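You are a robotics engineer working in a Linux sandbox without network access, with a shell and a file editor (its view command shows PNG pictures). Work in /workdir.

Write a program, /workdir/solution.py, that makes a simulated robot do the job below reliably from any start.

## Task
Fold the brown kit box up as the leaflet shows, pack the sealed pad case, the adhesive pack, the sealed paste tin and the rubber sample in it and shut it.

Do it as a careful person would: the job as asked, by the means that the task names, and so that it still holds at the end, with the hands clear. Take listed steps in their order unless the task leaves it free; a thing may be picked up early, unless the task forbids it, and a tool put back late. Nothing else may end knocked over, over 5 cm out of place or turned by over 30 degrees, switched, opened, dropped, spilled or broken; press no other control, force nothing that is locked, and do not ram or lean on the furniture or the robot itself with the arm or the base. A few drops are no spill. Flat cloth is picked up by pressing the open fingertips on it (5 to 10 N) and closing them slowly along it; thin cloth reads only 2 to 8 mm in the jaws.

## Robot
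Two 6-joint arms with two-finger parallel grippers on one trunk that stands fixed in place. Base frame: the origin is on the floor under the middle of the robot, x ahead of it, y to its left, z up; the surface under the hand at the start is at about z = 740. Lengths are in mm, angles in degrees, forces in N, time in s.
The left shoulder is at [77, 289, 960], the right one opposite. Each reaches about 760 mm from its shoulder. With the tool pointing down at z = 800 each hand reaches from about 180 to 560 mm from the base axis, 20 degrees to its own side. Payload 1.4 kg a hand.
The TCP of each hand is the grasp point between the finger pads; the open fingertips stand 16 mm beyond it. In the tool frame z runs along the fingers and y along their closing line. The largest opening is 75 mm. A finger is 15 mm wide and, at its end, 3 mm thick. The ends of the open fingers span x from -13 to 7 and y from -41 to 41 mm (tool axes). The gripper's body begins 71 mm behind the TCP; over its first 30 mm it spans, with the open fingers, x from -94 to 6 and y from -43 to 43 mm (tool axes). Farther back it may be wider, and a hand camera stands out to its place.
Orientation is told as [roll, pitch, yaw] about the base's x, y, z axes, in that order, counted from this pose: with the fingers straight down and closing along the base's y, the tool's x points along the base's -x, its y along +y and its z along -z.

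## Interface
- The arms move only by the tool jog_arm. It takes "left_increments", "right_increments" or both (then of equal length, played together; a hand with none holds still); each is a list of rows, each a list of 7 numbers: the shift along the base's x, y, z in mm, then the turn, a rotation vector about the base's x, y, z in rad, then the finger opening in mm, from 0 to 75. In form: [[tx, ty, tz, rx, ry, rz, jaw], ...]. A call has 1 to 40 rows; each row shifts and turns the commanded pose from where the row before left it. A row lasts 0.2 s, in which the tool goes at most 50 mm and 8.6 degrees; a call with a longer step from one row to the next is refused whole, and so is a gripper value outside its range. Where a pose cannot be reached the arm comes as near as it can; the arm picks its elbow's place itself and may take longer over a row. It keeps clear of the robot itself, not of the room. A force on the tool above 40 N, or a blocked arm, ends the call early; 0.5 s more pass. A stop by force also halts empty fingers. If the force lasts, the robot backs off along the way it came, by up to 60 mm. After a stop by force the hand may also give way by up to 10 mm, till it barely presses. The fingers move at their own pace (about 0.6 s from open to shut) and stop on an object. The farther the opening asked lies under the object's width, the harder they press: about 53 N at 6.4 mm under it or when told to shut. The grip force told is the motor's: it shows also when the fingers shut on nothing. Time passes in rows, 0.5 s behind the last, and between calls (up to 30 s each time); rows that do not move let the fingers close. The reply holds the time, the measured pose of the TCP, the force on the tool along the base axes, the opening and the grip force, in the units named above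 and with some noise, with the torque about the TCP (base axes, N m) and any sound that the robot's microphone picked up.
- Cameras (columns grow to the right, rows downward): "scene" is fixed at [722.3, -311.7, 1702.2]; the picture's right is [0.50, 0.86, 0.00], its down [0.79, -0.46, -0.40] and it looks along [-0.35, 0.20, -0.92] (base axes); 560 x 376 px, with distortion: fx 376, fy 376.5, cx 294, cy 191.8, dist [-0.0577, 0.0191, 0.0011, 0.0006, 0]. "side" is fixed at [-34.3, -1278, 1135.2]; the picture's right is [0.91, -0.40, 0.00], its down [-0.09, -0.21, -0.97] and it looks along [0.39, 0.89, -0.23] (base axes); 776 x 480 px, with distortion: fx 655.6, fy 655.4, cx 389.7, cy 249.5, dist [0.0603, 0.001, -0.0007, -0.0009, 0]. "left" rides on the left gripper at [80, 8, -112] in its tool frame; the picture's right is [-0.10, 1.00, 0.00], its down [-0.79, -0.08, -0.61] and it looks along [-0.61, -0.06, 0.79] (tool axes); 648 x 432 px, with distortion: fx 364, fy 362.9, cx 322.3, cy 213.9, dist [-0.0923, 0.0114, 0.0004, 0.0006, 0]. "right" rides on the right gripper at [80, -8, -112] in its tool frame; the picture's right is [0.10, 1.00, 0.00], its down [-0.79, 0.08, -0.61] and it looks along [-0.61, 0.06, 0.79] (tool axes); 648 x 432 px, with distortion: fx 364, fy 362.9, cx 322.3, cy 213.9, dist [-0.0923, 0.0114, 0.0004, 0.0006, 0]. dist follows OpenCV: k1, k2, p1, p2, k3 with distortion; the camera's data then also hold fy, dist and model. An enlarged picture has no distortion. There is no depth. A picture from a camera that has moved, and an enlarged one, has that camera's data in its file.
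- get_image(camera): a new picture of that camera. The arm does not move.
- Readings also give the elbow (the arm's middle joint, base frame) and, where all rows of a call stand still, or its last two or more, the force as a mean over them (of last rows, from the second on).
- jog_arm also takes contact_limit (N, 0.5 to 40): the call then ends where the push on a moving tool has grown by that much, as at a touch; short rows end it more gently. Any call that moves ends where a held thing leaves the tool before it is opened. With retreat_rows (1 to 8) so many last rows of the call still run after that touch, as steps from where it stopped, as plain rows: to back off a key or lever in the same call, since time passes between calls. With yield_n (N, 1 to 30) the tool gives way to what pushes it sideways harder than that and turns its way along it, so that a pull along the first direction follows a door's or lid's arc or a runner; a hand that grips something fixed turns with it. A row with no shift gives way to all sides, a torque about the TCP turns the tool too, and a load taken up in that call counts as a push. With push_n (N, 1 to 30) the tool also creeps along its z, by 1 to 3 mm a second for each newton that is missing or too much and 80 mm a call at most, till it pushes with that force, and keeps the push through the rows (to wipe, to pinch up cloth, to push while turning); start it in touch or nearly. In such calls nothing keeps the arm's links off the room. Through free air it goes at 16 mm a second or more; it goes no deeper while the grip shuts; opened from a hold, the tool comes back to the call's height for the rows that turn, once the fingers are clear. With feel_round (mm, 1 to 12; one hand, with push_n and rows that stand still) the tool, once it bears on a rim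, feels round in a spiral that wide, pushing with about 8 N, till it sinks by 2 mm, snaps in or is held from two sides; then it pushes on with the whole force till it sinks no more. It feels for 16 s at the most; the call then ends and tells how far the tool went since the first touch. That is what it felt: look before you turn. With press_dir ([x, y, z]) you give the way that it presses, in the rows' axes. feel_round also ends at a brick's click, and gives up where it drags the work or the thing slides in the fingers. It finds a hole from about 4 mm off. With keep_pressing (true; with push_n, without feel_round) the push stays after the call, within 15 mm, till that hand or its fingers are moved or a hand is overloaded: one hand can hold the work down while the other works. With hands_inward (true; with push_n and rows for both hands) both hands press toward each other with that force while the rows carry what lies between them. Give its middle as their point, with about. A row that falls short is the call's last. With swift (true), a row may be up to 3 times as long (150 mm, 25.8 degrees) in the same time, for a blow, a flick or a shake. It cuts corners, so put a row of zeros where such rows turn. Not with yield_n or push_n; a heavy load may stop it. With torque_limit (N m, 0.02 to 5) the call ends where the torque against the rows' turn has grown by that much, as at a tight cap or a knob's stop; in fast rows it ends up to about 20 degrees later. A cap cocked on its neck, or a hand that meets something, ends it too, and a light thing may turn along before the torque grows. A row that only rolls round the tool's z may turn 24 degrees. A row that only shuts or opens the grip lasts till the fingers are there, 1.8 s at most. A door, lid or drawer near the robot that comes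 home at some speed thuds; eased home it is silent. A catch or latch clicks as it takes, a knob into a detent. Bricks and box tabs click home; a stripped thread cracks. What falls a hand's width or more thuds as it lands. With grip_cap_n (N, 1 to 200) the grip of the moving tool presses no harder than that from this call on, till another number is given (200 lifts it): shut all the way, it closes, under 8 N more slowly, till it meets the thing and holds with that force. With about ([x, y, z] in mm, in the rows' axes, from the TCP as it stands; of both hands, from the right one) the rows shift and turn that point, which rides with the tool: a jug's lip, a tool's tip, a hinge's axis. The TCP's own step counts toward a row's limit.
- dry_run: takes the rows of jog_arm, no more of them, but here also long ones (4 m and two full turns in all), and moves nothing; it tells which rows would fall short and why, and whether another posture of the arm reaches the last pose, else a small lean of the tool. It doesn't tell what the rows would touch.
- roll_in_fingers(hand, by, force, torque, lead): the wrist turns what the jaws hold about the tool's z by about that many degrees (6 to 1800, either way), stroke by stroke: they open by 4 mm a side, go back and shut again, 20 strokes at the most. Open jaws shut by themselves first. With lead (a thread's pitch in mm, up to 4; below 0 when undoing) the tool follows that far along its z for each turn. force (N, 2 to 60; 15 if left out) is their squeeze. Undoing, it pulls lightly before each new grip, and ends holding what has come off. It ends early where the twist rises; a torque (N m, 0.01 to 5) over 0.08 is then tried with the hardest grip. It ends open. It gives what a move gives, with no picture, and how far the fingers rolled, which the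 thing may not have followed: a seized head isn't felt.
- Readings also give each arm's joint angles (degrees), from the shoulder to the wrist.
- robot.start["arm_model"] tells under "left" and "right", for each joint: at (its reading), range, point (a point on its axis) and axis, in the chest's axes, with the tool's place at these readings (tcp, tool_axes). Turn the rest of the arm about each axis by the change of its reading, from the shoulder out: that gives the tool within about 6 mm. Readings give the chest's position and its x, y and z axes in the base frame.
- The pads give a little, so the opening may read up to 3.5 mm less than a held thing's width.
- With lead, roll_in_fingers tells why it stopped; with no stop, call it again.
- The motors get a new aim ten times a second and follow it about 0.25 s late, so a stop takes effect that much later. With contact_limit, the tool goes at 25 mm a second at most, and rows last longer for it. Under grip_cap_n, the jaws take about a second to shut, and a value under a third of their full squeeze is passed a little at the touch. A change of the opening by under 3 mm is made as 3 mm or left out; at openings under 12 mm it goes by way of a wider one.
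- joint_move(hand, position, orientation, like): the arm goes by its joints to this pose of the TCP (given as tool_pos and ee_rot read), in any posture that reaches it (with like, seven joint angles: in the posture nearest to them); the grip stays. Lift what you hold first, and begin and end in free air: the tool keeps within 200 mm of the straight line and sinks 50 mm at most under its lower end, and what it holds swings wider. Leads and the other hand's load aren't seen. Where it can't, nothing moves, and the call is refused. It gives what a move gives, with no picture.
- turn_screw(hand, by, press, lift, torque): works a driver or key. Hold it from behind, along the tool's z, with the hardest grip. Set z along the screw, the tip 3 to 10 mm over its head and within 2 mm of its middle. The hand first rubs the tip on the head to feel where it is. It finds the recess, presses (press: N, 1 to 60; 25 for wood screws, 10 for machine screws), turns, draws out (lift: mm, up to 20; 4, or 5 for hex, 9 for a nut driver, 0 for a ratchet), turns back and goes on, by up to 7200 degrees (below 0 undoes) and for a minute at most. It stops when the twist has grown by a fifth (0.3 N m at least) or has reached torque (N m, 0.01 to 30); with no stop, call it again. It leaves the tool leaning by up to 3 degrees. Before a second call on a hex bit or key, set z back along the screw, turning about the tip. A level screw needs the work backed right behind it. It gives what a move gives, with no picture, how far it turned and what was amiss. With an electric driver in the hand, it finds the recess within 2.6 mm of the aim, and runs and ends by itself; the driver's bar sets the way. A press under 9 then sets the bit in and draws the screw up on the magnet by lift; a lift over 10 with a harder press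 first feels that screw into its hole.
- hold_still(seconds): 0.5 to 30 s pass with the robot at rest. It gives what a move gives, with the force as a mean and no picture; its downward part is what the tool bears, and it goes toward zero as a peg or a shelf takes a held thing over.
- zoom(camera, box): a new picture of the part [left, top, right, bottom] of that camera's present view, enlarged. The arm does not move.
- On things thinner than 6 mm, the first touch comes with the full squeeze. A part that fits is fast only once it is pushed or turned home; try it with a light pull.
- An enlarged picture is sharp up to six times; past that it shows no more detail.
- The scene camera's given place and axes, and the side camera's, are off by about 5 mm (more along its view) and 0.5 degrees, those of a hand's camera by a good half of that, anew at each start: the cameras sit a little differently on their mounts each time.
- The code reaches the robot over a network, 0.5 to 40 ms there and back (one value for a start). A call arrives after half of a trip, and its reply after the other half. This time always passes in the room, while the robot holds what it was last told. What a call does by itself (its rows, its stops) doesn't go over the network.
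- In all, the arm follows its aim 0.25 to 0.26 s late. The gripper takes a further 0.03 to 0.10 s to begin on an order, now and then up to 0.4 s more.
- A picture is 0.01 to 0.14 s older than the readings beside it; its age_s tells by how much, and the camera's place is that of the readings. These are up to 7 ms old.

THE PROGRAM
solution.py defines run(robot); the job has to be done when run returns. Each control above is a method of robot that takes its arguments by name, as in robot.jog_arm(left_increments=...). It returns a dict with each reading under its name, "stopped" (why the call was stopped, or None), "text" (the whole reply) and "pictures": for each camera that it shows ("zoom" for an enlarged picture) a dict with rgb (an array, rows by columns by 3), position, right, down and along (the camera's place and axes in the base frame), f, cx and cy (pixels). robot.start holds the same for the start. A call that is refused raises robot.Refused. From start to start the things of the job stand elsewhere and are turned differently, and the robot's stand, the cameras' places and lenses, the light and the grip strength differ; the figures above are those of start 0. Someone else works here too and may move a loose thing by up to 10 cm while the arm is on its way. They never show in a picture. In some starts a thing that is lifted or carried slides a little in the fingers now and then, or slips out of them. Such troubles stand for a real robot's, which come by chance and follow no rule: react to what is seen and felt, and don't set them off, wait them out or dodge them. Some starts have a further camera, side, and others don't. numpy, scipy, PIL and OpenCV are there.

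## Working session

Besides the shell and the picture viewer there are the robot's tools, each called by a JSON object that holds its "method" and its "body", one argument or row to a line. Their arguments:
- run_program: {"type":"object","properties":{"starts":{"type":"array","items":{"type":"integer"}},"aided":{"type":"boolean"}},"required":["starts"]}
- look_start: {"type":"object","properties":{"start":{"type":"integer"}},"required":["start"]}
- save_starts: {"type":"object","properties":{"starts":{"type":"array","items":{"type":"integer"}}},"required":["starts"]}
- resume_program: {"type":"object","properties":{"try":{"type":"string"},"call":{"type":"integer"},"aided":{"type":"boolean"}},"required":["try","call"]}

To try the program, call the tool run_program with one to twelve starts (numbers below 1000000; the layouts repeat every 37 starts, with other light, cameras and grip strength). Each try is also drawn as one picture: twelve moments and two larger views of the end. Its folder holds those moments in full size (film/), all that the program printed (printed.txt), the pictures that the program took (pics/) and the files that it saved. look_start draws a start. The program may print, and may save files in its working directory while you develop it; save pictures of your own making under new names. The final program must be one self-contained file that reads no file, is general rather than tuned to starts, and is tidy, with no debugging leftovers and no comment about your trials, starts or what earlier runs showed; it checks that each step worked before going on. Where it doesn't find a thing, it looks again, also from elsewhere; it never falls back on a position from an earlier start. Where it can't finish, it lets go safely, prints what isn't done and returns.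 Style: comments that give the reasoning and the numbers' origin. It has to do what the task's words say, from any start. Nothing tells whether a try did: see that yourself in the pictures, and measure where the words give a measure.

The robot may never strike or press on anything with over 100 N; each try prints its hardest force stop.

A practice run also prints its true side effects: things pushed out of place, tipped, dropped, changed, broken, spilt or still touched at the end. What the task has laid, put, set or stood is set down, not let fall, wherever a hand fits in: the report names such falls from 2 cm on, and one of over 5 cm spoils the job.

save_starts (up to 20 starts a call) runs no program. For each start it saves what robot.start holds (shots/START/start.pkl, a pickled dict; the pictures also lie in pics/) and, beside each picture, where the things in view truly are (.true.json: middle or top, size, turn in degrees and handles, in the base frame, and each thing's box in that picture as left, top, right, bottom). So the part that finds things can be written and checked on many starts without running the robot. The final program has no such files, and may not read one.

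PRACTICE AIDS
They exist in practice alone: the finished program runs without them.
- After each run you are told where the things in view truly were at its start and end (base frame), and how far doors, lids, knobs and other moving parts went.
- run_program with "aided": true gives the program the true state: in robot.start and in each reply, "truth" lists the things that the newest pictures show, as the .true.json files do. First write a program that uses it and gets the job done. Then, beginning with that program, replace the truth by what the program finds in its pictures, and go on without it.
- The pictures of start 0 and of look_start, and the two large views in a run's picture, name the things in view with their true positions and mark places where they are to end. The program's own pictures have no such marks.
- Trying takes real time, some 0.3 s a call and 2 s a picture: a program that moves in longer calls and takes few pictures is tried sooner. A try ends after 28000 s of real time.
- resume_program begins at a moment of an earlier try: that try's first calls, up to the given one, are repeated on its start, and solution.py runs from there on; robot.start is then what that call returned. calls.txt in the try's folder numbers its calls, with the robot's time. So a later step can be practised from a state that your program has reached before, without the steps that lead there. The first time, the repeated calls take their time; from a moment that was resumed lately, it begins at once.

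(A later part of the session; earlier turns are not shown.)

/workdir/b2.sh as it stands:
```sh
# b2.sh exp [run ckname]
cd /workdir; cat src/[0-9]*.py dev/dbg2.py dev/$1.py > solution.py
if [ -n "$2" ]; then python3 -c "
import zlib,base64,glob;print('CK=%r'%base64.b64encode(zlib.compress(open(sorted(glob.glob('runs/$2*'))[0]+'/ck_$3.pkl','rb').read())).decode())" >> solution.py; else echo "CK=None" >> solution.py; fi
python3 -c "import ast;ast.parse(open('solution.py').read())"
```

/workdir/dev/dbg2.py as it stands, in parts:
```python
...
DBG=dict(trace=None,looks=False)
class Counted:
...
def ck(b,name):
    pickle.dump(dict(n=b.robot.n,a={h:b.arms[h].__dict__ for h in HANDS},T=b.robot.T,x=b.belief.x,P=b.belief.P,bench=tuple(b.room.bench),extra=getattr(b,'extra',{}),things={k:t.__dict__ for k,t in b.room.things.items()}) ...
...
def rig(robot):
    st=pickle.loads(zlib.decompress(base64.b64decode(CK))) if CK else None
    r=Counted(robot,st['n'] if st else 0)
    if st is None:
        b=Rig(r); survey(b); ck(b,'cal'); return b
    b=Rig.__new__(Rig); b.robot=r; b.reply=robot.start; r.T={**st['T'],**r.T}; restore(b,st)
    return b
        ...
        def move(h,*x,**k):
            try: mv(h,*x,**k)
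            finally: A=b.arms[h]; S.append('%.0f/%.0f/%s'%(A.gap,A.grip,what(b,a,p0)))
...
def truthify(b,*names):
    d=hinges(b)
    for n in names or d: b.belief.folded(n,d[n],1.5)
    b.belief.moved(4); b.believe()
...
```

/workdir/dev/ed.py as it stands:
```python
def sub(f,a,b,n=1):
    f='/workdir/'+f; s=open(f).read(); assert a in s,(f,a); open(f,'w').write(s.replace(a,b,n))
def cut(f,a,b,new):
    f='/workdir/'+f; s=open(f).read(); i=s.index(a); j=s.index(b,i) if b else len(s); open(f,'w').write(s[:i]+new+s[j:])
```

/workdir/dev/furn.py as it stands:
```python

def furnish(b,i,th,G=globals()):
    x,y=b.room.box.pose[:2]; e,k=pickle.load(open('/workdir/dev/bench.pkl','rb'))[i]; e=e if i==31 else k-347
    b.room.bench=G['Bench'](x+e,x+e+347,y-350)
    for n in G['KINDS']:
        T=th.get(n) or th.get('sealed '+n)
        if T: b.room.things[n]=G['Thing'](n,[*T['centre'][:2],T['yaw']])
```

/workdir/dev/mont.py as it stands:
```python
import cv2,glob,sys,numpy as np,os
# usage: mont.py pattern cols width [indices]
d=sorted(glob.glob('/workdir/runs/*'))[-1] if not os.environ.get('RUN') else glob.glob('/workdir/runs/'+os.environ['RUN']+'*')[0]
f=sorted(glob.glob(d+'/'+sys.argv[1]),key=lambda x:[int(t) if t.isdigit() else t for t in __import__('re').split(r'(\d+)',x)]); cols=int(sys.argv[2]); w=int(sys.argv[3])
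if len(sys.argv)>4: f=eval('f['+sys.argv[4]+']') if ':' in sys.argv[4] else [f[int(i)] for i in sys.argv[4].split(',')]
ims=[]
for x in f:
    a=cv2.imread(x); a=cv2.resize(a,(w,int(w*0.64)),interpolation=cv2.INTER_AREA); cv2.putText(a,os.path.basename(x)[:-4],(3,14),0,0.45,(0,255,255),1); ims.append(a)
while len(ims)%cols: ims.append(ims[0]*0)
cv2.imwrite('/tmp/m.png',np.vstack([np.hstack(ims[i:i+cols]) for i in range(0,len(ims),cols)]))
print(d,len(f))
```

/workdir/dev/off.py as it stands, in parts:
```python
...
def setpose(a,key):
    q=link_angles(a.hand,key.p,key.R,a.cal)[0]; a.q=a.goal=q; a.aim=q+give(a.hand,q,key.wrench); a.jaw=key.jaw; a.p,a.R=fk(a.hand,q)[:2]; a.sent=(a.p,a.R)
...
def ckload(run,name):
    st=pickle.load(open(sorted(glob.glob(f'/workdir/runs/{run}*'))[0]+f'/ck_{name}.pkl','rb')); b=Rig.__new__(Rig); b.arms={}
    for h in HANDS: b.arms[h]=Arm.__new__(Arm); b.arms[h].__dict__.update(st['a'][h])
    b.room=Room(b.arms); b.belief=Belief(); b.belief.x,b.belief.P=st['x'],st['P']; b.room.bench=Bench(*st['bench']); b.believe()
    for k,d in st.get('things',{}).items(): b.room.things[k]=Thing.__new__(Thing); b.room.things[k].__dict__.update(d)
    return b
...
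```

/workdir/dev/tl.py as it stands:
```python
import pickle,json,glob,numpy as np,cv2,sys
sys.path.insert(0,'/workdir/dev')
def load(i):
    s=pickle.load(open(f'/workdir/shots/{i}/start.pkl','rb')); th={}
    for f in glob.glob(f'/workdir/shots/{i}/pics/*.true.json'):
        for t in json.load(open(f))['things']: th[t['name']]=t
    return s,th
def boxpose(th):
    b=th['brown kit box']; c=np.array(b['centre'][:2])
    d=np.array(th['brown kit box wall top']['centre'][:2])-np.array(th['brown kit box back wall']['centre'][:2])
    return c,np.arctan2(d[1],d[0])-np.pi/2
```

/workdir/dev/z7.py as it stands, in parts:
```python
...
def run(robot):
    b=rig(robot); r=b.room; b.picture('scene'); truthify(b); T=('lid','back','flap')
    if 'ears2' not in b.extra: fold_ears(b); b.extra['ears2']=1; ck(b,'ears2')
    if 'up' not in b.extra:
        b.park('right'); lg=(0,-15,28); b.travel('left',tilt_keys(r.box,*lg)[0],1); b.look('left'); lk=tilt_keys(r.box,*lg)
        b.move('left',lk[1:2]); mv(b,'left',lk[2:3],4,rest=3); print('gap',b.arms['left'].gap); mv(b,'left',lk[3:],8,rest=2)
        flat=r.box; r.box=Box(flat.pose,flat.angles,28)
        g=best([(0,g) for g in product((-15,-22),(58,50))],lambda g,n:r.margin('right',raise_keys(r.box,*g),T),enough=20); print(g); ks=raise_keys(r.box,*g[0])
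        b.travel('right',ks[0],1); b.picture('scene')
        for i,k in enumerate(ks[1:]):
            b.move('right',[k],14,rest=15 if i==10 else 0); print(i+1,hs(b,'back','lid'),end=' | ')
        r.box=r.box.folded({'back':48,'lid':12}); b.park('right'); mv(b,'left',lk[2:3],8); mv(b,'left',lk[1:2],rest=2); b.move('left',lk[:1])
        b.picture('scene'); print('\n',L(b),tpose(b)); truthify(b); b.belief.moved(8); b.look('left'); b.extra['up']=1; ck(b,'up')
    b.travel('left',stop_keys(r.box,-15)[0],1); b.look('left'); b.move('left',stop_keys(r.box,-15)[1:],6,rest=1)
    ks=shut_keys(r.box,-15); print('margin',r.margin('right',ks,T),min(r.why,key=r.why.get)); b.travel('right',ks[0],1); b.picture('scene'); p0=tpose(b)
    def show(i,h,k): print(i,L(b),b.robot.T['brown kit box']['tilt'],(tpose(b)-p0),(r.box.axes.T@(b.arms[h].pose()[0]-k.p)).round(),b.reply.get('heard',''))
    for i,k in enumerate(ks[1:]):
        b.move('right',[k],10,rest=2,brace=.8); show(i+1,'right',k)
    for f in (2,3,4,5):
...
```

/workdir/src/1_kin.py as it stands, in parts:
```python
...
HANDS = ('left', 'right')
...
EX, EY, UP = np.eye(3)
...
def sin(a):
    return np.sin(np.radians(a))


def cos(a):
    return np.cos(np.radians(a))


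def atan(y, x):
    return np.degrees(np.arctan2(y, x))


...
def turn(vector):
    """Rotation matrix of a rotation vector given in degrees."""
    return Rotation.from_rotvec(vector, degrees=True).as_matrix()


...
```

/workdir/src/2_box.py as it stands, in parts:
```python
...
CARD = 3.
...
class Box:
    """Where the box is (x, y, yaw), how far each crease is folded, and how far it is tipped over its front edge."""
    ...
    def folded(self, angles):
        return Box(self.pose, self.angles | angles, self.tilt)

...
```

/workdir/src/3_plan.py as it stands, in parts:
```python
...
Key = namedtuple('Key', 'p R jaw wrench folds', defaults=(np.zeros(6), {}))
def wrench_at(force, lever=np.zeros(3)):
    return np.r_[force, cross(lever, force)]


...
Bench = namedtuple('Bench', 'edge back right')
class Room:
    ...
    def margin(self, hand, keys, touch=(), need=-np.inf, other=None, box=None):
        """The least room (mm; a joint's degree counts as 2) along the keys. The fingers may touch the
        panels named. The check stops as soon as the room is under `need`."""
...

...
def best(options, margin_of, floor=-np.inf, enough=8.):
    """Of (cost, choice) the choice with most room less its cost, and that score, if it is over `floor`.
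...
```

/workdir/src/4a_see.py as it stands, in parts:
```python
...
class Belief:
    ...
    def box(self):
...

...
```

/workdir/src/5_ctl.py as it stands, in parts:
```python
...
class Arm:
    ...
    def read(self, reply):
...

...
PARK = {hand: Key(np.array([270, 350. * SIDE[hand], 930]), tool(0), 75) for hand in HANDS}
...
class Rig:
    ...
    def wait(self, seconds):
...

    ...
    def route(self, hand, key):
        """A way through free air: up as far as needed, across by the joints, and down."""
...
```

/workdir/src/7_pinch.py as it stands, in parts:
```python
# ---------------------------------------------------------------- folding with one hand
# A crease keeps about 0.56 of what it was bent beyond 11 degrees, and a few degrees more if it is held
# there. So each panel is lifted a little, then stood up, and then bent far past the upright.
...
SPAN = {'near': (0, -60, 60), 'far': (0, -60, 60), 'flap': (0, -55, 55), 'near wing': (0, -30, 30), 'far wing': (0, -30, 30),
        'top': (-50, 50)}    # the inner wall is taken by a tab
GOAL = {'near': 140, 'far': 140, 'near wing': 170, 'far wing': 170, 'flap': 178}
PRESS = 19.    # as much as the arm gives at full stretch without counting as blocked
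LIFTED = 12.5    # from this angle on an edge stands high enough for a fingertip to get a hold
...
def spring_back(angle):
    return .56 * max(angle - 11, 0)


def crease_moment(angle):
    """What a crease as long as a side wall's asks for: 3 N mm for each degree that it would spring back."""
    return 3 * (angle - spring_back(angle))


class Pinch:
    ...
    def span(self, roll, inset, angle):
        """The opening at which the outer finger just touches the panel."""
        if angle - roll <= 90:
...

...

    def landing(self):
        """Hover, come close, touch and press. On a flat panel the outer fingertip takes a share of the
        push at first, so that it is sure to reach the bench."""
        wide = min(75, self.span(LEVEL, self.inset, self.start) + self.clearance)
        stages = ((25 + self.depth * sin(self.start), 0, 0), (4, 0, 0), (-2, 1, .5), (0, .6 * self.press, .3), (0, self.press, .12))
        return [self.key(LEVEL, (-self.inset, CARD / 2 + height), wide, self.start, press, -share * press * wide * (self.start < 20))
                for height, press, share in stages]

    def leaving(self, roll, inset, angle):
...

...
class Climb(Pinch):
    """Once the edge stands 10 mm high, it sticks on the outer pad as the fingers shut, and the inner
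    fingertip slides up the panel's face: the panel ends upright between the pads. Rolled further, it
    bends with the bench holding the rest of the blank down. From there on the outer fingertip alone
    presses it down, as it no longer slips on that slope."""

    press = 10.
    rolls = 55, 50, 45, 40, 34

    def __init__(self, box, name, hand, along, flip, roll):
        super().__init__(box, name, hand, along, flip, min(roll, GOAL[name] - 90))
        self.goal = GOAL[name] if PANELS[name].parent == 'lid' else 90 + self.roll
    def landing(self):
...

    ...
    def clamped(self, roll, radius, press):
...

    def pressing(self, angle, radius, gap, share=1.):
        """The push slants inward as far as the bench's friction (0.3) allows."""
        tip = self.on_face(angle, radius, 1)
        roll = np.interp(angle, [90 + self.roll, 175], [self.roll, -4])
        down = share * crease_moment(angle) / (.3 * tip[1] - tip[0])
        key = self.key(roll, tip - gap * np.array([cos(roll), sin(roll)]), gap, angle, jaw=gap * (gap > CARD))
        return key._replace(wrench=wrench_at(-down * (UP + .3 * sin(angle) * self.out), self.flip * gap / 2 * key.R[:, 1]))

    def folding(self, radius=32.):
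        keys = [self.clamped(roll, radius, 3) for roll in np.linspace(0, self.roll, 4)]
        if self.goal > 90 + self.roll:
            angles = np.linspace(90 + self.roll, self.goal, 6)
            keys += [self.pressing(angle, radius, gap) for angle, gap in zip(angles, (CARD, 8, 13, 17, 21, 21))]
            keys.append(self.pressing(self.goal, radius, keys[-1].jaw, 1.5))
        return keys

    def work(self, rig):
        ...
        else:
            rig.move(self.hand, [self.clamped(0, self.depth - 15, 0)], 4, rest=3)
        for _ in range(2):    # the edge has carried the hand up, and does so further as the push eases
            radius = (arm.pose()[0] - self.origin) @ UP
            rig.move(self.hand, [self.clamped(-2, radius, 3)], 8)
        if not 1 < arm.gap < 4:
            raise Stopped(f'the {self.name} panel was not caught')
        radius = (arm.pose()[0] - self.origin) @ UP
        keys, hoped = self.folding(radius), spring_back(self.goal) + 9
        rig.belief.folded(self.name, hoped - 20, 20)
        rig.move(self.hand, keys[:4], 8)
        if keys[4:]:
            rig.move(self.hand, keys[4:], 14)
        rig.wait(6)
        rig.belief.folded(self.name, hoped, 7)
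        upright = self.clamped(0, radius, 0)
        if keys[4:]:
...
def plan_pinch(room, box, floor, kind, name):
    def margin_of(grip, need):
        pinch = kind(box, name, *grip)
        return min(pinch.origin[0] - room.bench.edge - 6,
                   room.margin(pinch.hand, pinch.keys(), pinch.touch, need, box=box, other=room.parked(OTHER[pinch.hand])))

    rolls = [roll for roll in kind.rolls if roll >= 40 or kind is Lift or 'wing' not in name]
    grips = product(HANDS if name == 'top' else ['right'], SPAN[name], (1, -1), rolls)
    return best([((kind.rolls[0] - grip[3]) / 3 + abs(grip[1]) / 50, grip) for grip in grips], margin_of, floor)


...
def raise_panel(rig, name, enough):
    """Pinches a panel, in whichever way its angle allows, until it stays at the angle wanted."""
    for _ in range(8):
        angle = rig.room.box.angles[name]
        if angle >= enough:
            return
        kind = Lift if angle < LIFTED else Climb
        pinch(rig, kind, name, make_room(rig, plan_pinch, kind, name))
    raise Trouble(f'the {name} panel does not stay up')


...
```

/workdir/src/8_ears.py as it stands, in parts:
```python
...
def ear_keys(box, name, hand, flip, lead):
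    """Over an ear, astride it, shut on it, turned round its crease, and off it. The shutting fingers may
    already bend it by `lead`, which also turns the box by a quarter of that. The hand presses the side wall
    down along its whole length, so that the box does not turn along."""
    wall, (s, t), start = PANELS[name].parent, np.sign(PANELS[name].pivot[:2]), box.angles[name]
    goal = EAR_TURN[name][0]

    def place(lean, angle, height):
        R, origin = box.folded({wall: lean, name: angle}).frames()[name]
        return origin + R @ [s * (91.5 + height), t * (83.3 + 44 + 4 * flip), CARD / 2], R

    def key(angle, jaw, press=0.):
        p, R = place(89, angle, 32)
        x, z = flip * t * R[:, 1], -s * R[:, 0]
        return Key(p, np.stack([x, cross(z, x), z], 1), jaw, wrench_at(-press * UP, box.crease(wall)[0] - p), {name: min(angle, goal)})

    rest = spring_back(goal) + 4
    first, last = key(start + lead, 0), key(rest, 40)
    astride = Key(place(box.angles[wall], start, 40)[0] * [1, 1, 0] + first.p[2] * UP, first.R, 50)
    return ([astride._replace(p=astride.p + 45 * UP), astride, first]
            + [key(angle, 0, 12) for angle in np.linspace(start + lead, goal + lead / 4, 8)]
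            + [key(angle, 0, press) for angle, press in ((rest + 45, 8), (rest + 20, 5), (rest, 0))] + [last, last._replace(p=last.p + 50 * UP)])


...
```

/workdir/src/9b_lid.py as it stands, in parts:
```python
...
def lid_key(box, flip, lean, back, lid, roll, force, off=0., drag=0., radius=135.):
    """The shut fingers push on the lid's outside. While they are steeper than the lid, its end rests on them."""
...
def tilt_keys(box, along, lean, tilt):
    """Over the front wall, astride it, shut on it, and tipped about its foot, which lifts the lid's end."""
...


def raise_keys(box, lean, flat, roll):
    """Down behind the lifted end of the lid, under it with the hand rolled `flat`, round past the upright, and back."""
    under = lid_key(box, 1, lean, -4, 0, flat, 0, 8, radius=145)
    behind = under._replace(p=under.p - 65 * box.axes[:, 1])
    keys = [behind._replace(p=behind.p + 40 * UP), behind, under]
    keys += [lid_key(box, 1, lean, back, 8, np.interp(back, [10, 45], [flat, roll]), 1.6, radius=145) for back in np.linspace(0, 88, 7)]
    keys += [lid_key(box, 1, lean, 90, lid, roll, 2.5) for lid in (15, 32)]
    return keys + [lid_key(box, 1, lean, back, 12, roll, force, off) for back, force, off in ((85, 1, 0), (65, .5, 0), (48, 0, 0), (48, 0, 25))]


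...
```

```bash
cd /workdir; python3 - <<'EOF'
exec(open('/workdir/dev/ed.py').read())
sub('src/9b_lid.py',"""    behind = under._replace(p=under.p - 65 * box.axes[:, 1])
    keys = [behind._replace(p=behind.p + 40 * UP), behind, under]""","""    keys = [under._replace(p=under.p - 60 * box.axes[:, 1]), under]""")
exec(open('/workdir/dev/off.py').read())
b=ckload('086','ears2'); r=b.room; flat0=r.box; print(flat0.pose,r.bench)
for x,y in ((414,-147),(350,-147),(480,-100),(414,-200)):
 flat=Box([x,y,0],flat0.angles)
 for tilt in (28,):
  setpose(b.arms['right'],PARK['right']); r.box=flat
  lk=tilt_keys(flat,0,-15,tilt); m=r.margin('left',lk,('front','top','inner')); w=min(r.why,key=r.why.get); setpose(b.arms['left'],lk[-1]); r.box=Box(flat.pose,flat.angles,tilt); print(x,y,tilt,round(m),w)
  for g in product((-20,-30,-40),(76,84),(58,)):
    ks=raise_keys(r.box,*g); ms=[(round(r.margin('right',ks[i:i+2],('lid','back','flap'))),i,min(r.why,key=r.why.get)) for i in range(len(ks)-1)]; print('  ',g,sorted(ms)[:3], round(b.route('right',ks[0])[0]))
EOF
```

```text
[ 414.4 -146.8   -2. ] Bench(edge=np.float64(253.40211363349124), back=np.float64(600.4021136334912), right=np.float64(-551.3038188115188))
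414 -147 28 22 far front ear
   (-20, 76, 58) [(-6, 0, 'joints'), (10, 1, 'flap'), (20, 2, 'flap')] 0
   (-20, 84, 58) [(-26, 0, 'joints'), (8, 1, 'joints'), (8, 2, 'joints')] 0
   (-30, 76, 58) [(5, 0, 'flap'), (5, 1, 'flap'), (15, 2, 'flap')] 7
   (-30, 84, 58) [(11, 0, 'joints'), (13, 1, 'flap'), (22, 2, 'flap')] 7
   (-40, 76, 58) [(-3, 0, 'flap'), (-3, 1, 'flap'), (7, 2, 'flap')] 12
   (-40, 84, 58) [(6, 0, 'flap'), (6, 1, 'flap'), (14, 2, 'flap')] 10
350 -147 28 11 platform
   (-20, 76, 58) [(-2, 0, 'joints'), (10, 1, 'flap'), (20, 2, 'joints')] 0
   (-20, 84, 58) [(-21, 0, 'joints'), (5, 1, 'joints'), (5, 2, 'joints')] 0
   (-30, 76, 58) [(5, 0, 'flap'), (5, 1, 'flap'), (15, 2, 'flap')] 9
   (-30, 84, 58) [(3, 0, 'joints'), (13, 1, 'flap'), (22, 2, 'flap')] 3
   (-40, 76, 58) [(-3, 0, 'flap'), (-3, 1, 'flap'), (7, 2, 'flap')] 9
   (-40, 84, 58) [(6, 0, 'flap'), (6, 1, 'flap'), (14, 2, 'flap')] 9
480 -100 28 6 clutter
   (-20, 76, 58) [(9, 0, 'joints'), (10, 1, 'flap'), (20, 2, 'flap')] 7
   (-20, 84, 58) [(-9, 0, 'joints'), (18, 1, 'flap'), (27, 2, 'flap')] 0
   (-30, 76, 58) [(5, 0, 'flap'), (5, 1, 'flap'), (15, 2, 'flap')] 12
   (-30, 84, 58) [(13, 0, 'flap'), (13, 1, 'flap'), (22, 2, 'flap')] 7
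   (-40, 76, 58) [(-3, 0, 'flap'), (-3, 1, 'flap'), (7, 2, 'flap')] 24
   (-40, 84, 58) [(6, 0, 'flap'), (6, 1, 'flap'), (14, 2, 'flap')] 21
414 -200 28 -16 reach
   (-20, 76, 58) [(-44, 0, 'joints'), (-3, 1, 'joints'), (-3, 2, 'joints')] 0
   (-20, 84, 58) [(-75, 0, 'joints'), (-22, 1, 'joints'), (-22, 2, 'joints')] 0
   (-30, 76, 58) [(-1, 0, 'joints'), (5, 1, 'flap'), (15, 2, 'flap')] 0
   (-30, 84, 58) [(-24, 0, 'joints'), (13, 1, 'flap'), (16, 2, 'joints')] 0
   (-40, 76, 58) [(-3, 0, 'flap'), (-3, 1, 'flap'), (7, 2, 'flap')] 10
   (-40, 84, 58) [(6, 0, 'flap'), (6, 1, 'flap'), (14, 2, 'flap')] 7
```

```bash
cd /workdir; sed -i "s/product((-15,-22),(58,50))/product((-22,-30,-38),(76,84),(58,))/; s/rest=15 if i==10 else 0/rest=15 if i==9 else 0/" dev/z7.py; sh b2.sh z7 086 ears2
```

```text
(no output)
```

{"method": "resume_program", "body": {
  "try": "086_start33",
  "call": 496,
  "aided": true
}}

```text
start 33: the program ran to its end; ended at 1179 s after 45 calls; force stops 0; side effects: kit box front is still touched; kit box lid is still touched; picture: runs/087_start33/film.png
truly, at the start (base frame, mm): brown kit box middle [395.0, -208.0, 741.0], turned 160.0 degrees; sealed pad case middle [507.0, 35.0, 749.0], turned 76.0 degrees; brown kit box inside top [395.0, -210.0, 743.0], turned 160.0 degrees; adhesive pack middle [636.0, 83.0, 750.0], turned -141.0 degrees; sealed paste tin middle [348.0, 70.0, 749.0], turned -6.0 degrees; rubber sample middle [280.0, 130.0, 749.0], turned 110.0 degrees; brown kit box right side middle [284.0, -168.0, 741.0], turned to -0.0 degrees (shut 90.0, open 0.0); brown kit box front wall middle [434.0, -102.0, 741.0], turned to -0.0 degrees (shut 90.0, open 0.0); brown kit box right front ear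 middle [323.0, -62.0, 741.0], turned to -0.0 degrees (shut 90.0, open 0.0); brown kit box wall top middle [445.0, -74.0, 741.0], turned to -0.0 degrees (shut 90.0, open 0.0); brown kit box back wall middle [357.0, -315.0, 741.0], turned to -0.0 degrees (shut 90.0, open 0.0); brown kit box inner wall middle [455.0, -46.0, 741.0], turned to -0.0 degrees (shut 90.0, open 0.0); brown kit box right back ear middle [246.0, -273.0, 741.0], turned to 0.0 degrees (shut 90.0, open 0.0); brown kit box left side middle [506.0, -249.0, 741.0], turned to 0.0 degrees (shut 90.0, open 0.0); brown kit box left front ear middle [545.0, -143.0, 741.0], turned to -0.0 degrees (shut 90.0, open 0.0); brown kit box left back ear middle [468.0, -354.0, 741.0], turned to 0.0 degrees (shut 90.0, open 0.0)
truly, at the end (base frame, mm): brown kit box middle [429.0, -143.0, 741.0], turned -177.0 degrees; sealed pad case middle [507.0, 35.0, 749.0], turned 76.0 degrees; brown kit box inside top [429.0, -145.0, 743.0], turned -177.0 degrees; adhesive pack middle [636.0, 83.0, 750.0], turned -141.0 degrees; sealed paste tin middle [348.0, 70.0, 749.0], turned -6.0 degrees; rubber sample middle [280.0, 130.0, 749.0], turned 110.0 degrees; brown kit box wall top middle [426.0, -61.0, 795.0], turned to 86.0 degrees (shut 90.0, open 0.0); brown kit box front wall middle [425.0, -57.0, 768.0], turned to 90.5 degrees (shut 90.0, open 0.0); brown kit box inner wall middle [426.0, -64.0, 769.0], turned to 93.1 degrees (shut 90.0, open 0.0); brown kit box lid middle [431.0, -177.0, 857.0], turned to 39.3 degrees (shut 90.0, open 0.0); brown kit box back wall middle [433.0, -229.0, 768.0], turned to 90.7 degrees (shut 90.0, open 0.0); brown kit box right back ear middle [371.0, -226.0, 768.0], turned to 96.0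 degrees (shut 90.0, open 0.0); brown kit box right lid wing middle [338.0, -163.0, 847.0], turned to 76.1 degrees (shut 90.0, open 0.0); brown kit box left back ear middle [495.0, -220.0, 768.0], turned to 95.8 degrees (shut 90.0, open 0.0); brown kit box left lid wing middle [522.0, -155.0, 847.0], turned to 76.5 degrees (shut 90.0, open 0.0); brown kit box right side middle [338.0, -147.0, 768.0], turned to 89.7 degrees (shut 90.0, open 0.0)
truly, parts that move: brown kit box right side turns from 90 (shut) to 0 (open) degrees: -0 at the start, -0 to 90 on the way, 89.7 at the end; brown kit box front wall turns from 90 (shut) to 0 (open) degrees: -0 at the start, -0 to 90.5 on the way, 90.5 at the end; brown kit box right front ear turns from 90 (shut) to 0 (open) degrees: -0 at the start, -0 to 90 on the way, 90 at the end; brown kit box wall top turns from 90 (shut) to 0 (open) degrees: -0 at the start, -0 to 89.4 on the way, 86 at the end; brown kit box back wall turns from 90 (shut) to 0 (open) degrees: -0 at the start, -0.3 to 90.7 on the way, 90.7 at the end; brown kit box inner wall turns from 90 (shut) to 0 (open) degrees: -0 at the start, -0 to 93.1 on the way, 93.1 at the end; brown kit box right back ear turns from 90 (shut) to 0 (open) degrees: 0 at the start, 0 to 164.9 on the way, 96 at the end; brown kit box left side turns from 90 (shut) to 0 (open) degrees: 0 at the start, 0 to 90.5 on the way, 90.4 at the end
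gap 8.8
((-30, 84, 58), np.float64(12.949667674080086))
1 -0,-1 | 2 -0,4 | 3 -0,10 | 4 -0,12 | 5 -0,12 | 6 -0,11 | 7 -0,11 | 8 -0,10 | 9 -0,16 | 10 -0,32 | 11 -0,20 | 12 -0,17 | 13 -0,15 | 14 -0,15 | 
 50,17,0,77,77 [ 418. -149.   -2.]
CK up 525
margin 10.282124067780885 flap
1 50,30,3,77,77 0 [ 0. -1.  0.] [ 2. -1.  3.] 
2 50,32,3,77,77 0 [ 0. -1.  0.] [1. 2. 1.] 
3 84,40,3,77,77 0 [ 0. -1.  0.] [-1.  3.  1.] 
4 90,40,3,77,77 0 [ 0. -1.  0.] [-2. -1.  7.] 
5 91,40,3,76,77 0 [7. 6. 2.] [ 6. -3. 17.] 
x2 91,39,3,76,76 0 [6. 5. 2.] [ 7. -2. -0.] 
x3 91,39,3,76,76 0 [5. 5. 2.] [ 7. -2. -0.] 
x4 91,39,3,76,76 0 [5. 5. 2.] [ 7. -2. -0.] 
x5 91,39,3,76,76 0 [5. 5. 2.] [ 7. -2. -0.]
```

```bash
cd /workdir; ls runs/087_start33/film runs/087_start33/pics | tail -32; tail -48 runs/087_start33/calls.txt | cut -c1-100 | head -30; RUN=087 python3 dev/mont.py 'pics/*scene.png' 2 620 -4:
```

```text
02_1108s.png
03_1125s.png
04_1125s.png
05_1154s.png
06_1154s.png
07_1162s.png
08_1162s.png
09_1179s.png
10_1179s.png
11_1179s.png

runs/087_start33/pics:
564_right.json
564_right.png
565_scene.json
565_scene.png
568_left.json
568_left.png
573_scene.json
573_scene.png
592_scene.json
592_scene.png
593_left.json
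593_left.png
595_left.json
595_left.png
598_scene.json
598_scene.png
608_scene.json
608_scene.png
609_zoom.json
609_zoom.png
494 1106.3 s jog_arm
495 1108.3 s jog_arm
496 1108.3 s get_image
497 1108.3 s get_image
498 1110.5 s jog_arm
499 1113.8 s jog_arm
500 1113.8 s get_image
501 1115.8 s jog_arm
502 1117.3 s jog_arm
503 1119.8 s jog_arm
504 1125.3 s jog_arm
505 1125.3 s get_image
506 1126.9 s jog_arm
507 1128.2 s jog_arm
508 1129.5 s jog_arm
509 1130.8 s jog_arm
510 1132.2 s jog_arm
511 1133.5 s jog_arm
512 1134.8 s jog_arm
513 1136.1 s jog_arm
514 1137.0 s jog_arm
515 1141.2 s jog_arm
516 1142.7 s jog_arm
517 1144.2 s jog_arm
518 1145.6 s jog_arm
519 1146.5 s jog_arm
520 1148.5 s jog_arm
521 1150.5 s jog_arm
522 1151.8 s jog_arm
523 1153.5 s jog_arm
/workdir/runs/087_start33 4
```

View /tmp/m.png

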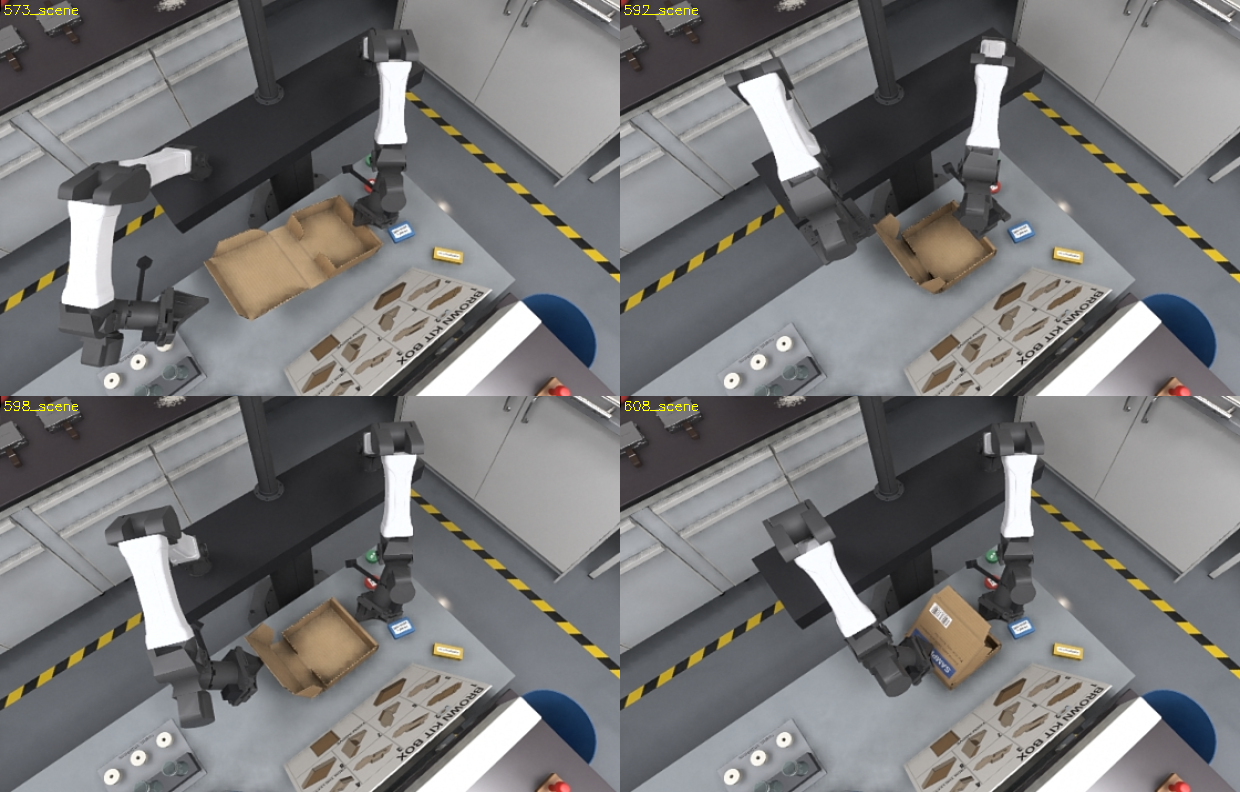

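```bash
cd /workdir; RUN=087 python3 dev/mont.py 'film/*.png' 2 620 3,5,6,7; python3 - <<'EOF'
import glob,json
print(glob.glob('/workdir/runs/087_start33/*'))
EOF
sed -n 523,530p runs/087_start33/calls.txt
```

```text
/workdir/runs/087_start33 4
['/workdir/runs/087_start33/film', '/workdir/runs/087_start33/calls.txt', '/workdir/runs/087_start33/ck_up.pkl', '/workdir/runs/087_start33/solution.py', '/workdir/runs/087_start33/printed.txt', '/workdir/runs/087_start33/pics', '/workdir/runs/087_start33/film.png']
523 1153.5 s jog_arm
524 1153.5 s get_image
525 1153.5 s get_image
526 1156.8 s jog_arm
527 1156.8 s get_image
528 1159.6 s jog_arm
529 1162.4 s jog_arm
530 1162.4 s get_image
```

View /tmp/m.png

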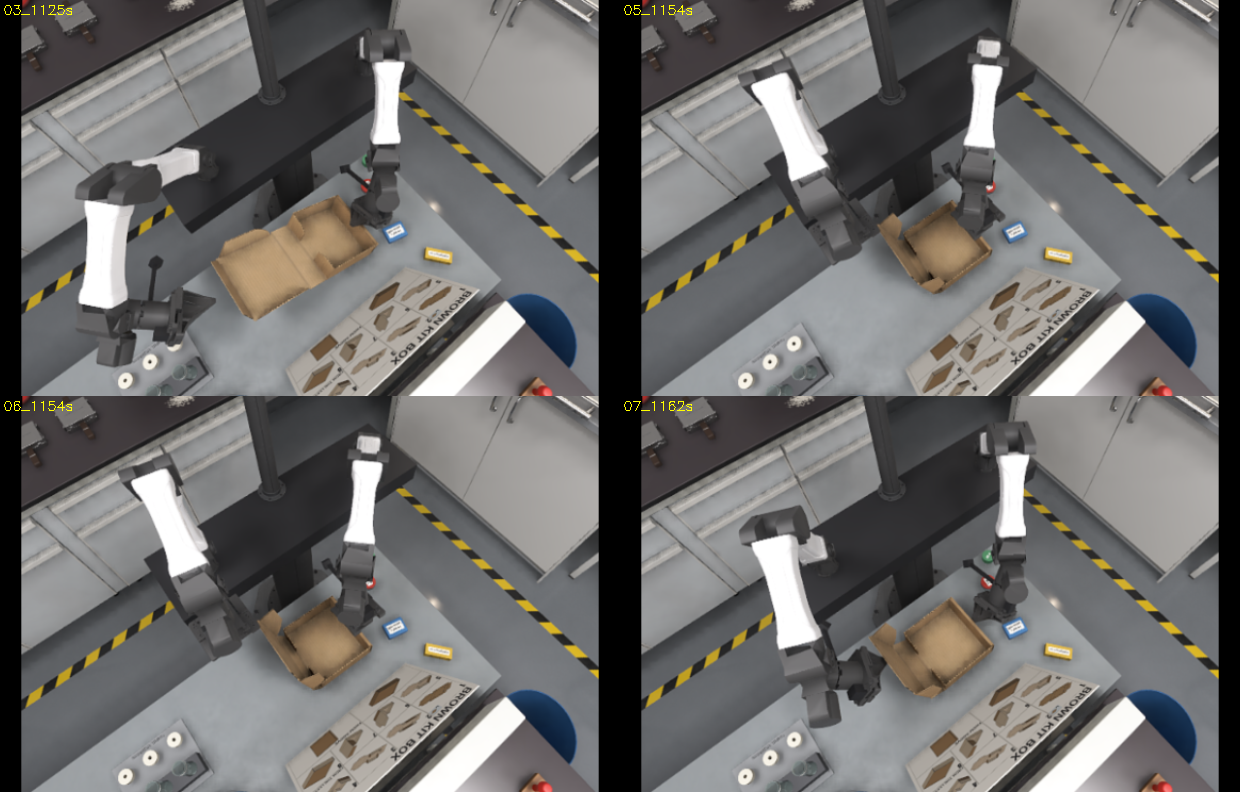

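```bash
cd /workdir
cat > dev/h3.py <<'EOF'
exec(open('/workdir/dev/off.py').read())
b=ckload('086','ears2'); r=b.room; ang=r.box.angles
for h in HANDS: setpose(b.arms[h],PARK[h]); b.arms[h].cal=np.zeros(18)
def keys(box,name,along,flip,lean,roll):
    c=Climb(box,name,'right',along,flip,0); out=[]
    for ro in np.linspace(0,roll,4):
        k=c.clamped(ro,30,3); out.append(k._replace(R=k.R@turn(lean*EY)))
    return out,c.touch
for edge in (250,):
 r.bench=Bench(edge,edge+347,-550)
 for y in (-100,-150,-200):
  for x in (edge+60,edge+100,edge+140,edge+180,edge+220):
    row=[]
    for name in ('near wing','far wing'):
      r.box=box=Box([x,y,0],ang); res={}
      for lean in (0,-20,20,-35,35):
        bst=0
        for along,flip in product((0,-30,30),(1,-1)):
          for roll in (65,60,55,50,45,40):
            if roll<=bst: break
            ks,t=keys(box,name,along,flip,lean,roll)
            if r.margin('right',ks,t,0)>0: bst=roll; break
        res[lean]=bst
      row.append(list(res.values()))
    print(x,y,row)
EOF
python3 dev/h3.py
```

```text
310 -100 [[0, 0, 0, 0, 0], [0, 0, 40, 0, 40]]
350 -100 [[50, 50, 55, 50, 40], [45, 45, 50, 45, 40]]
390 -100 [[45, 45, 45, 45, 40], [55, 60, 55, 60, 40]]
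430 -100 [[0, 40, 40, 40, 40], [55, 55, 55, 60, 40]]
470 -100 [[0, 0, 0, 0, 0], [55, 55, 55, 60, 40]]
310 -150 [[0, 0, 0, 0, 0], [0, 0, 0, 0, 40]]
350 -150 [[50, 50, 55, 55, 40], [45, 45, 50, 45, 40]]
390 -150 [[45, 45, 50, 50, 40], [60, 60, 55, 60, 40]]
430 -150 [[0, 40, 40, 40, 40], [60, 60, 55, 60, 40]]
470 -150 [[0, 0, 0, 0, 40], [60, 55, 55, 60, 40]]
310 -200 [[50, 0, 0, 0, 0], [40, 0, 0, 0, 40]]
350 -200 [[50, 50, 55, 55, 0], [50, 45, 50, 45, 40]]
390 -200 [[45, 45, 50, 50, 40], [60, 55, 55, 50, 40]]
430 -200 [[0, 40, 45, 45, 40], [60, 55, 55, 60, 40]]
470 -200 [[0, 0, 0, 0, 40], [60, 55, 55, 60, 40]]
```

```bash
cd /workdir; grep -h "^Flatten" runs/049*/printed.txt runs/05[0-3]*/printed.txt | cut -c1-200 | head -24; grep -n "class Flatten" -A48 runs/052*/solution.py | cut -d- -f2- | head -60
```

```text
Flatten nw r 0 1 28 | 40/5/99 61/0/81 => 71 d -2 0 0 t341
Flatten nw r 0 1 28 | 42/6/102 61/0/84 => 71 d 2 0 0 t379
Flatten nw r 0 1 28 | 42/6/101 61/0/81 => 71 d -2 1 1 t419
Flatten nw r 0 1 28 | 41/5/99 66/0/75 => 71 d 1 2 0 t457
Flatten nw r 0 1 28 | 59/0/85 74/0/71 => 71 d 7 0 1 t476
Flatten nw r 0 1 28 | 41/0/162 61/0/100 => 96 d -4 0 0 t513
Flatten fw r -30 1 40 | 32/2/134 65/0/79 => 79 d -8 1 -2 t664
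Flatten fw r 0 1 40 | 31/0/154 63/0/92 => 92 d -3 -1 -1 t700
Flatten nw r 0 1 40 | 29/4/128 63/0/75 => 75 d 1 1 1 t603
Flatten nw r 0 1 40 | 30/3/132 65/0/78 => 78 d 1 1 1 t641
Flatten nw r 0 1 40 | 32/0/158 64/0/94 => 93 d 0 -1 0 t680
Flatten fw r -30 1 40 | 32/1/146 65/0/84 => 84 d -7 2 -1 t790
Flatten fw r 0 1 40 | 32/0/154 59/0/95 => 91 d -4 1 -1 t827
Flatten fw r -30 1 40 | 29/0/163 54/0/109 => 98 d -2 0 0 t863
Flatten fw r 0 1 40 | 29/0/152 65/0/91 => 91 d 0 0 0 t676
Flatten fw r 0 1 40 | 29/0/150 54/0/100 => 91 d -2 0 0 t711
Flatten fw r 0 1 40 | 31/0/156 53/0/108 => 94 d 0 0 0 t747
Flatten nw r 0 1 34 | 33/3/131 62/0/78 => 75 d 2 4 0 t390
Flatten nw r 0 1 34 | 34/0/102 65/0/75 => 75 d 2 2 2 t427
Flatten nw r 0 1 34 | 34/0/155 65/0/93 => 93 d 1 -1 0 t465
Flatten nw r 0 1 34 | 33/0/158 53/0/109 => 95 d -1 -1 0 t504
Flatten nw r 0 1 34 | 34/0/158 52/0/111 => 95 d 0 0 0 t546
Flatten fw r 0 1 40 | 29/0/158 65/0/95 => 95 d 0 1 -1 t656
Flatten fw r -30 -1 28 | 42/6/119 64/0/77 => 77 d -6 6 -1 t384
1227:class Flatten(Pinch):
    """The outer fingertip carries a standing panel over toward the anchor. It keeps to one spot on the
    panel, 12 mm or more under the edge; that spot and the anchor decide the roll."""

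    def __init__(self, box, name, hand, along, flip, roll):
        super().__init__(box, name, hand, along, flip, roll)
        self.inset = min(54, 68 - self.depth * cos(self.start))
        self.radius = min(self.depth - 12, self.inset * sin(roll))
        self.goal = 154 if name in ('near', 'far') else 178

    def folding(self):
        keys = []
        for angle in np.linspace(self.start - 8, self.goal, int((self.goal - self.start) / 11) + 2):
            out = self.inset + self.radius * cos(angle) + CARD / 2 * sin(angle)
            up = self.radius * sin(angle) - CARD / 2 * (1 + cos(angle))
            roll = atan(up, out)
            gap = np.hypot(out, up) if angle - roll > 90 else min(75, self.span(roll, self.inset, angle))
            push = min(crease_moment(angle), 3 * max(angle - self.start, 0)) / self.radius
            keys.append(self.key(roll, (-self.inset, CARD / 2), gap, max(angle, self.start), self.press - roll / 12,
                                 push * (self.radius + self.inset * cos(angle)), inward=min(.65 * push * sin(angle), 3.5)))
        return keys

    def work(self, rig):
        keys, hoped = self.folding(), spring_back(self.goal) + 8
        rig.belief.folded(self.name, (self.start + hoped) / 2, 20)
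        for key in keys: rig.move(self.hand, [key, key], 8)
        rig.wait(10)
        rig.belief.folded(self.name, hoped - 4, 12)
        rig.move(self.hand, keys[::-1][:len(keys) * 3 // 4], 8)
        rig.move(self.hand, self.leaving(self.roll * .6, self.inset, hoped))


def plan_pinch(room, box, floor, kind, name):
    def margin_of(grip, need):
        pinch = kind(box, name, *grip)
        return min(pinch.origin[0] - room.bench.edge - 6,
                   room.margin(pinch.hand, pinch.keys(), pinch.touch, need, box=box, other=room.parked(OTHER[pinch.hand])))

    grips = product(HANDS if name == 'inner' else ['right'], (0, *SPAN[name]), (1, -1), kind.rolls)
    return best([((kind.rolls[0] - grip[3]) / 3 + abs(grip[1]) / 50, grip) for grip in grips], margin_of, floor)


def arrive(rig, hand, key):
    """Goes to a pose over the work and looks from there, which takes out what is left of the arm's
    error. False if the box no longer lies where the move was planned for."""
    planned = rig.room.box
    rig.park(OTHER[hand])
    rig.travel(hand, key, 1)
    return rig.look(hand) is not None and norm(rig.room.box.local(key.p) - planned.local(key.p)) < 15
```

```bash
cd /workdir; cp -r src old/src_0600
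python3 - <<'EOF'
exec(open('/workdir/dev/ed.py').read())
f='src/7_pinch.py'
cut(f,"# A crease keeps about","DEPTH =","""# A crease keeps 0.55 of what it was bent beyond 11 degrees, and 0.65 if it is held there for 6 s. So each
# panel is lifted a little, then stood up, and then bent far past the upright.

""")
sub(f,"GOAL = {'near': 140, 'far': 140, 'near wing': 170, 'far wing': 170, 'flap': 178}","""# The side walls end where their ears meet the blank. The wings have to stay square to pass between the side
# walls, and the flap well short of it, since its spring against the front wall is all that keeps the lid shut.
GOAL = {'near': 140, 'far': 140, 'near wing': 160, 'far wing': 160, 'flap': 92}""")
sub(f,"    return .56 * max(angle - 11, 0)","    return .65 * max(angle - 11, 0)")
sub(f,"asks for: 3 N mm for each degree that it would spring back.","asks for: 3.5 N mm for each degree that it would spring back.")
sub(f,"return 3 * (angle - spring_back(angle))","return 3.5 * (angle - spring_back(angle))")
cut(f,"    bends with the bench holding the rest","    def landing(self):\n        height",'''    bends with the bench holding the rest of the blank down."""

    press = 10.
    rolls = 58, 52, 46, 40, 34, 28, 22

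    def __init__(self, box, name, hand, along, flip, roll):
        super().__init__(box, name, hand, along, flip, min(roll, GOAL[name] - 90))

''')
cut(f,"    def pressing(self","    def work(self, rig):\n        arm = rig.arms[self.hand]\n        rig.belief.folded(self.name, (self.start + 45)",'''    def folding(self, radius=32.):
        return [self.clamped(roll, radius, 3) for roll in np.linspace(0, self.roll, 4)]

''')
cut(f,"        keys, hoped = self.folding(radius)","def plan_pinch",'''        hoped, upright = spring_back(90 + self.roll), self.clamped(0, radius, 0)
        rig.belief.folded(self.name, hoped - 15, 15)
        rig.move(self.hand, self.folding(radius), 8)
        rig.wait(6)
        rig.belief.folded(self.name, hoped, 4)
        rig.move(self.hand, [upright], 10)
        out = upright.p + self.depth * cos(hoped) / 2 * self.out
        rig.move(self.hand, [Key(out, upright.R, 60)], 6, rest=1)
        rig.move(self.hand, [Key(out + (75 - radius) * UP, upright.R, 60)])


class Flatten(Pinch):
    """Where the wrist cannot roll far enough, the outer fingertip carries a standing panel over toward the
    anchor, keeping to one spot on it. A tilted fingertip holds with a friction of only 0.3, so the arm
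    pushes inward as well, as hard as the bench's friction (also 0.3) takes."""

    inset, press, clearance = 56., 18., 7.
    rolls = 38, 33, 29

    def folding(self):
        keys, radius = [], self.inset * sin(self.roll)
        for angle in np.linspace(self.start, GOAL[self.name], 9):
            out = self.inset + radius * cos(angle) + CARD / 2 * sin(angle)
            up = radius * sin(angle) - CARD / 2 * (1 + cos(angle))
            roll = atan(up, out)
            gap = np.hypot(out, up) if angle - roll > 90 else min(75, self.span(roll, self.inset, angle))
            push = min(crease_moment(angle), 4 * (angle - self.start)) / radius
            key = self.key(roll, (-self.inset, CARD / 2), gap, angle, self.press, push * (radius + self.inset * cos(angle)))
            inward = wrench_at(-min(push * sin(angle), .32 * self.press) * self.out, -self.flip * gap / 2 * key.R[:, 1])
            keys.append(key._replace(wrench=key.wrench + inward))
        return keys

    def work(self, rig):
        keys, hoped = self.folding(), spring_back(GOAL[self.name])
        rig.belief.folded(self.name, (self.start + hoped) / 2, 12)
        for key in keys:
            rig.move(self.hand, [key], 8)
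        rig.wait(6)
        rig.move(self.hand, keys[:1:-1], 8)
        rig.move(self.hand, self.leaving(self.roll * .6, self.inset, hoped))


''')
sub(f,"""    rolls = [roll for roll in kind.rolls if roll >= 40 or kind is Lift or 'wing' not in name]
    grips = product(HANDS if name == 'top' else ['right'], SPAN[name], (1, -1), rolls)
    return best([((kind.rolls[0] - grip[3]) / 3 + abs(grip[1]) / 50, grip) for grip in grips], margin_of, floor)""","""    rolls = sorted({min(roll, GOAL[name] - 90) if kind is Climb else roll for roll in kind.rolls})
    grips = product(HANDS if name == 'top' else ['right'], SPAN[name], (1, -1), rolls)
    return best([((rolls[-1] - grip[3]) / 3 + abs(grip[1]) / 50, grip) for grip in grips], margin_of, floor)""")
sub(f,"        kind = Lift if angle < LIFTED else Climb","        kind = Lift if angle < LIFTED else Flatten if angle > 55 and 'wing' in name else Climb")
sub('src/8_ears.py',"rest = spring_back(goal) + 4","rest = min(spring_back(goal), 92)")
sub('src/9b_lid.py',"    keys += [lid_key(box, 1, lean, 90, lid, roll, 2.5) for lid in (15, 32)]\n","    keys.append(lid_key(box, 1, lean, 90, 15, roll, 2.2))\n")
sub('dev/z7.py',"rest=15 if i==9 else 0","rest=28 if i==8 else 0")
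sub('dev/z7.py',"    if 'up' not in b.extra:","""    if 'wings' not in b.extra:
        DBG['errs']=1
        for n in ('near wing','far wing'): raise_panel(b,n,86)
        b.extra['wings']=1; ck(b,'wings'); truthify(b); DBG['errs']=0
    if 'up' not in b.extra:""")
exec(open('/workdir/dev/off.py').read())
b=ckload('086','ears2'); r=b.room
for h in HANDS: setpose(b.arms[h],PARK[h])
r.bench=Bench(250,700,-550)
for x in (350,410,450,490):
  r.box=Box([x,-147,0],r.box.angles); print(x,[plan_pinch(r,r.box,-99,Flatten,n) for n in ('near wing','far wing')])
EOF
sh b2.sh z7 086 ears2
```

```text
350 [(None, -99), (None, -99)]
410 [(('right', 0, 1, 38), np.float64(7.925023737315826)), (None, -99)]
450 [(('right', 0, 1, 29), 5.0), (None, -99)]
490 [(('right', 30, 1, 29), np.float64(-2.727611329212414)), (None, -99)]
```

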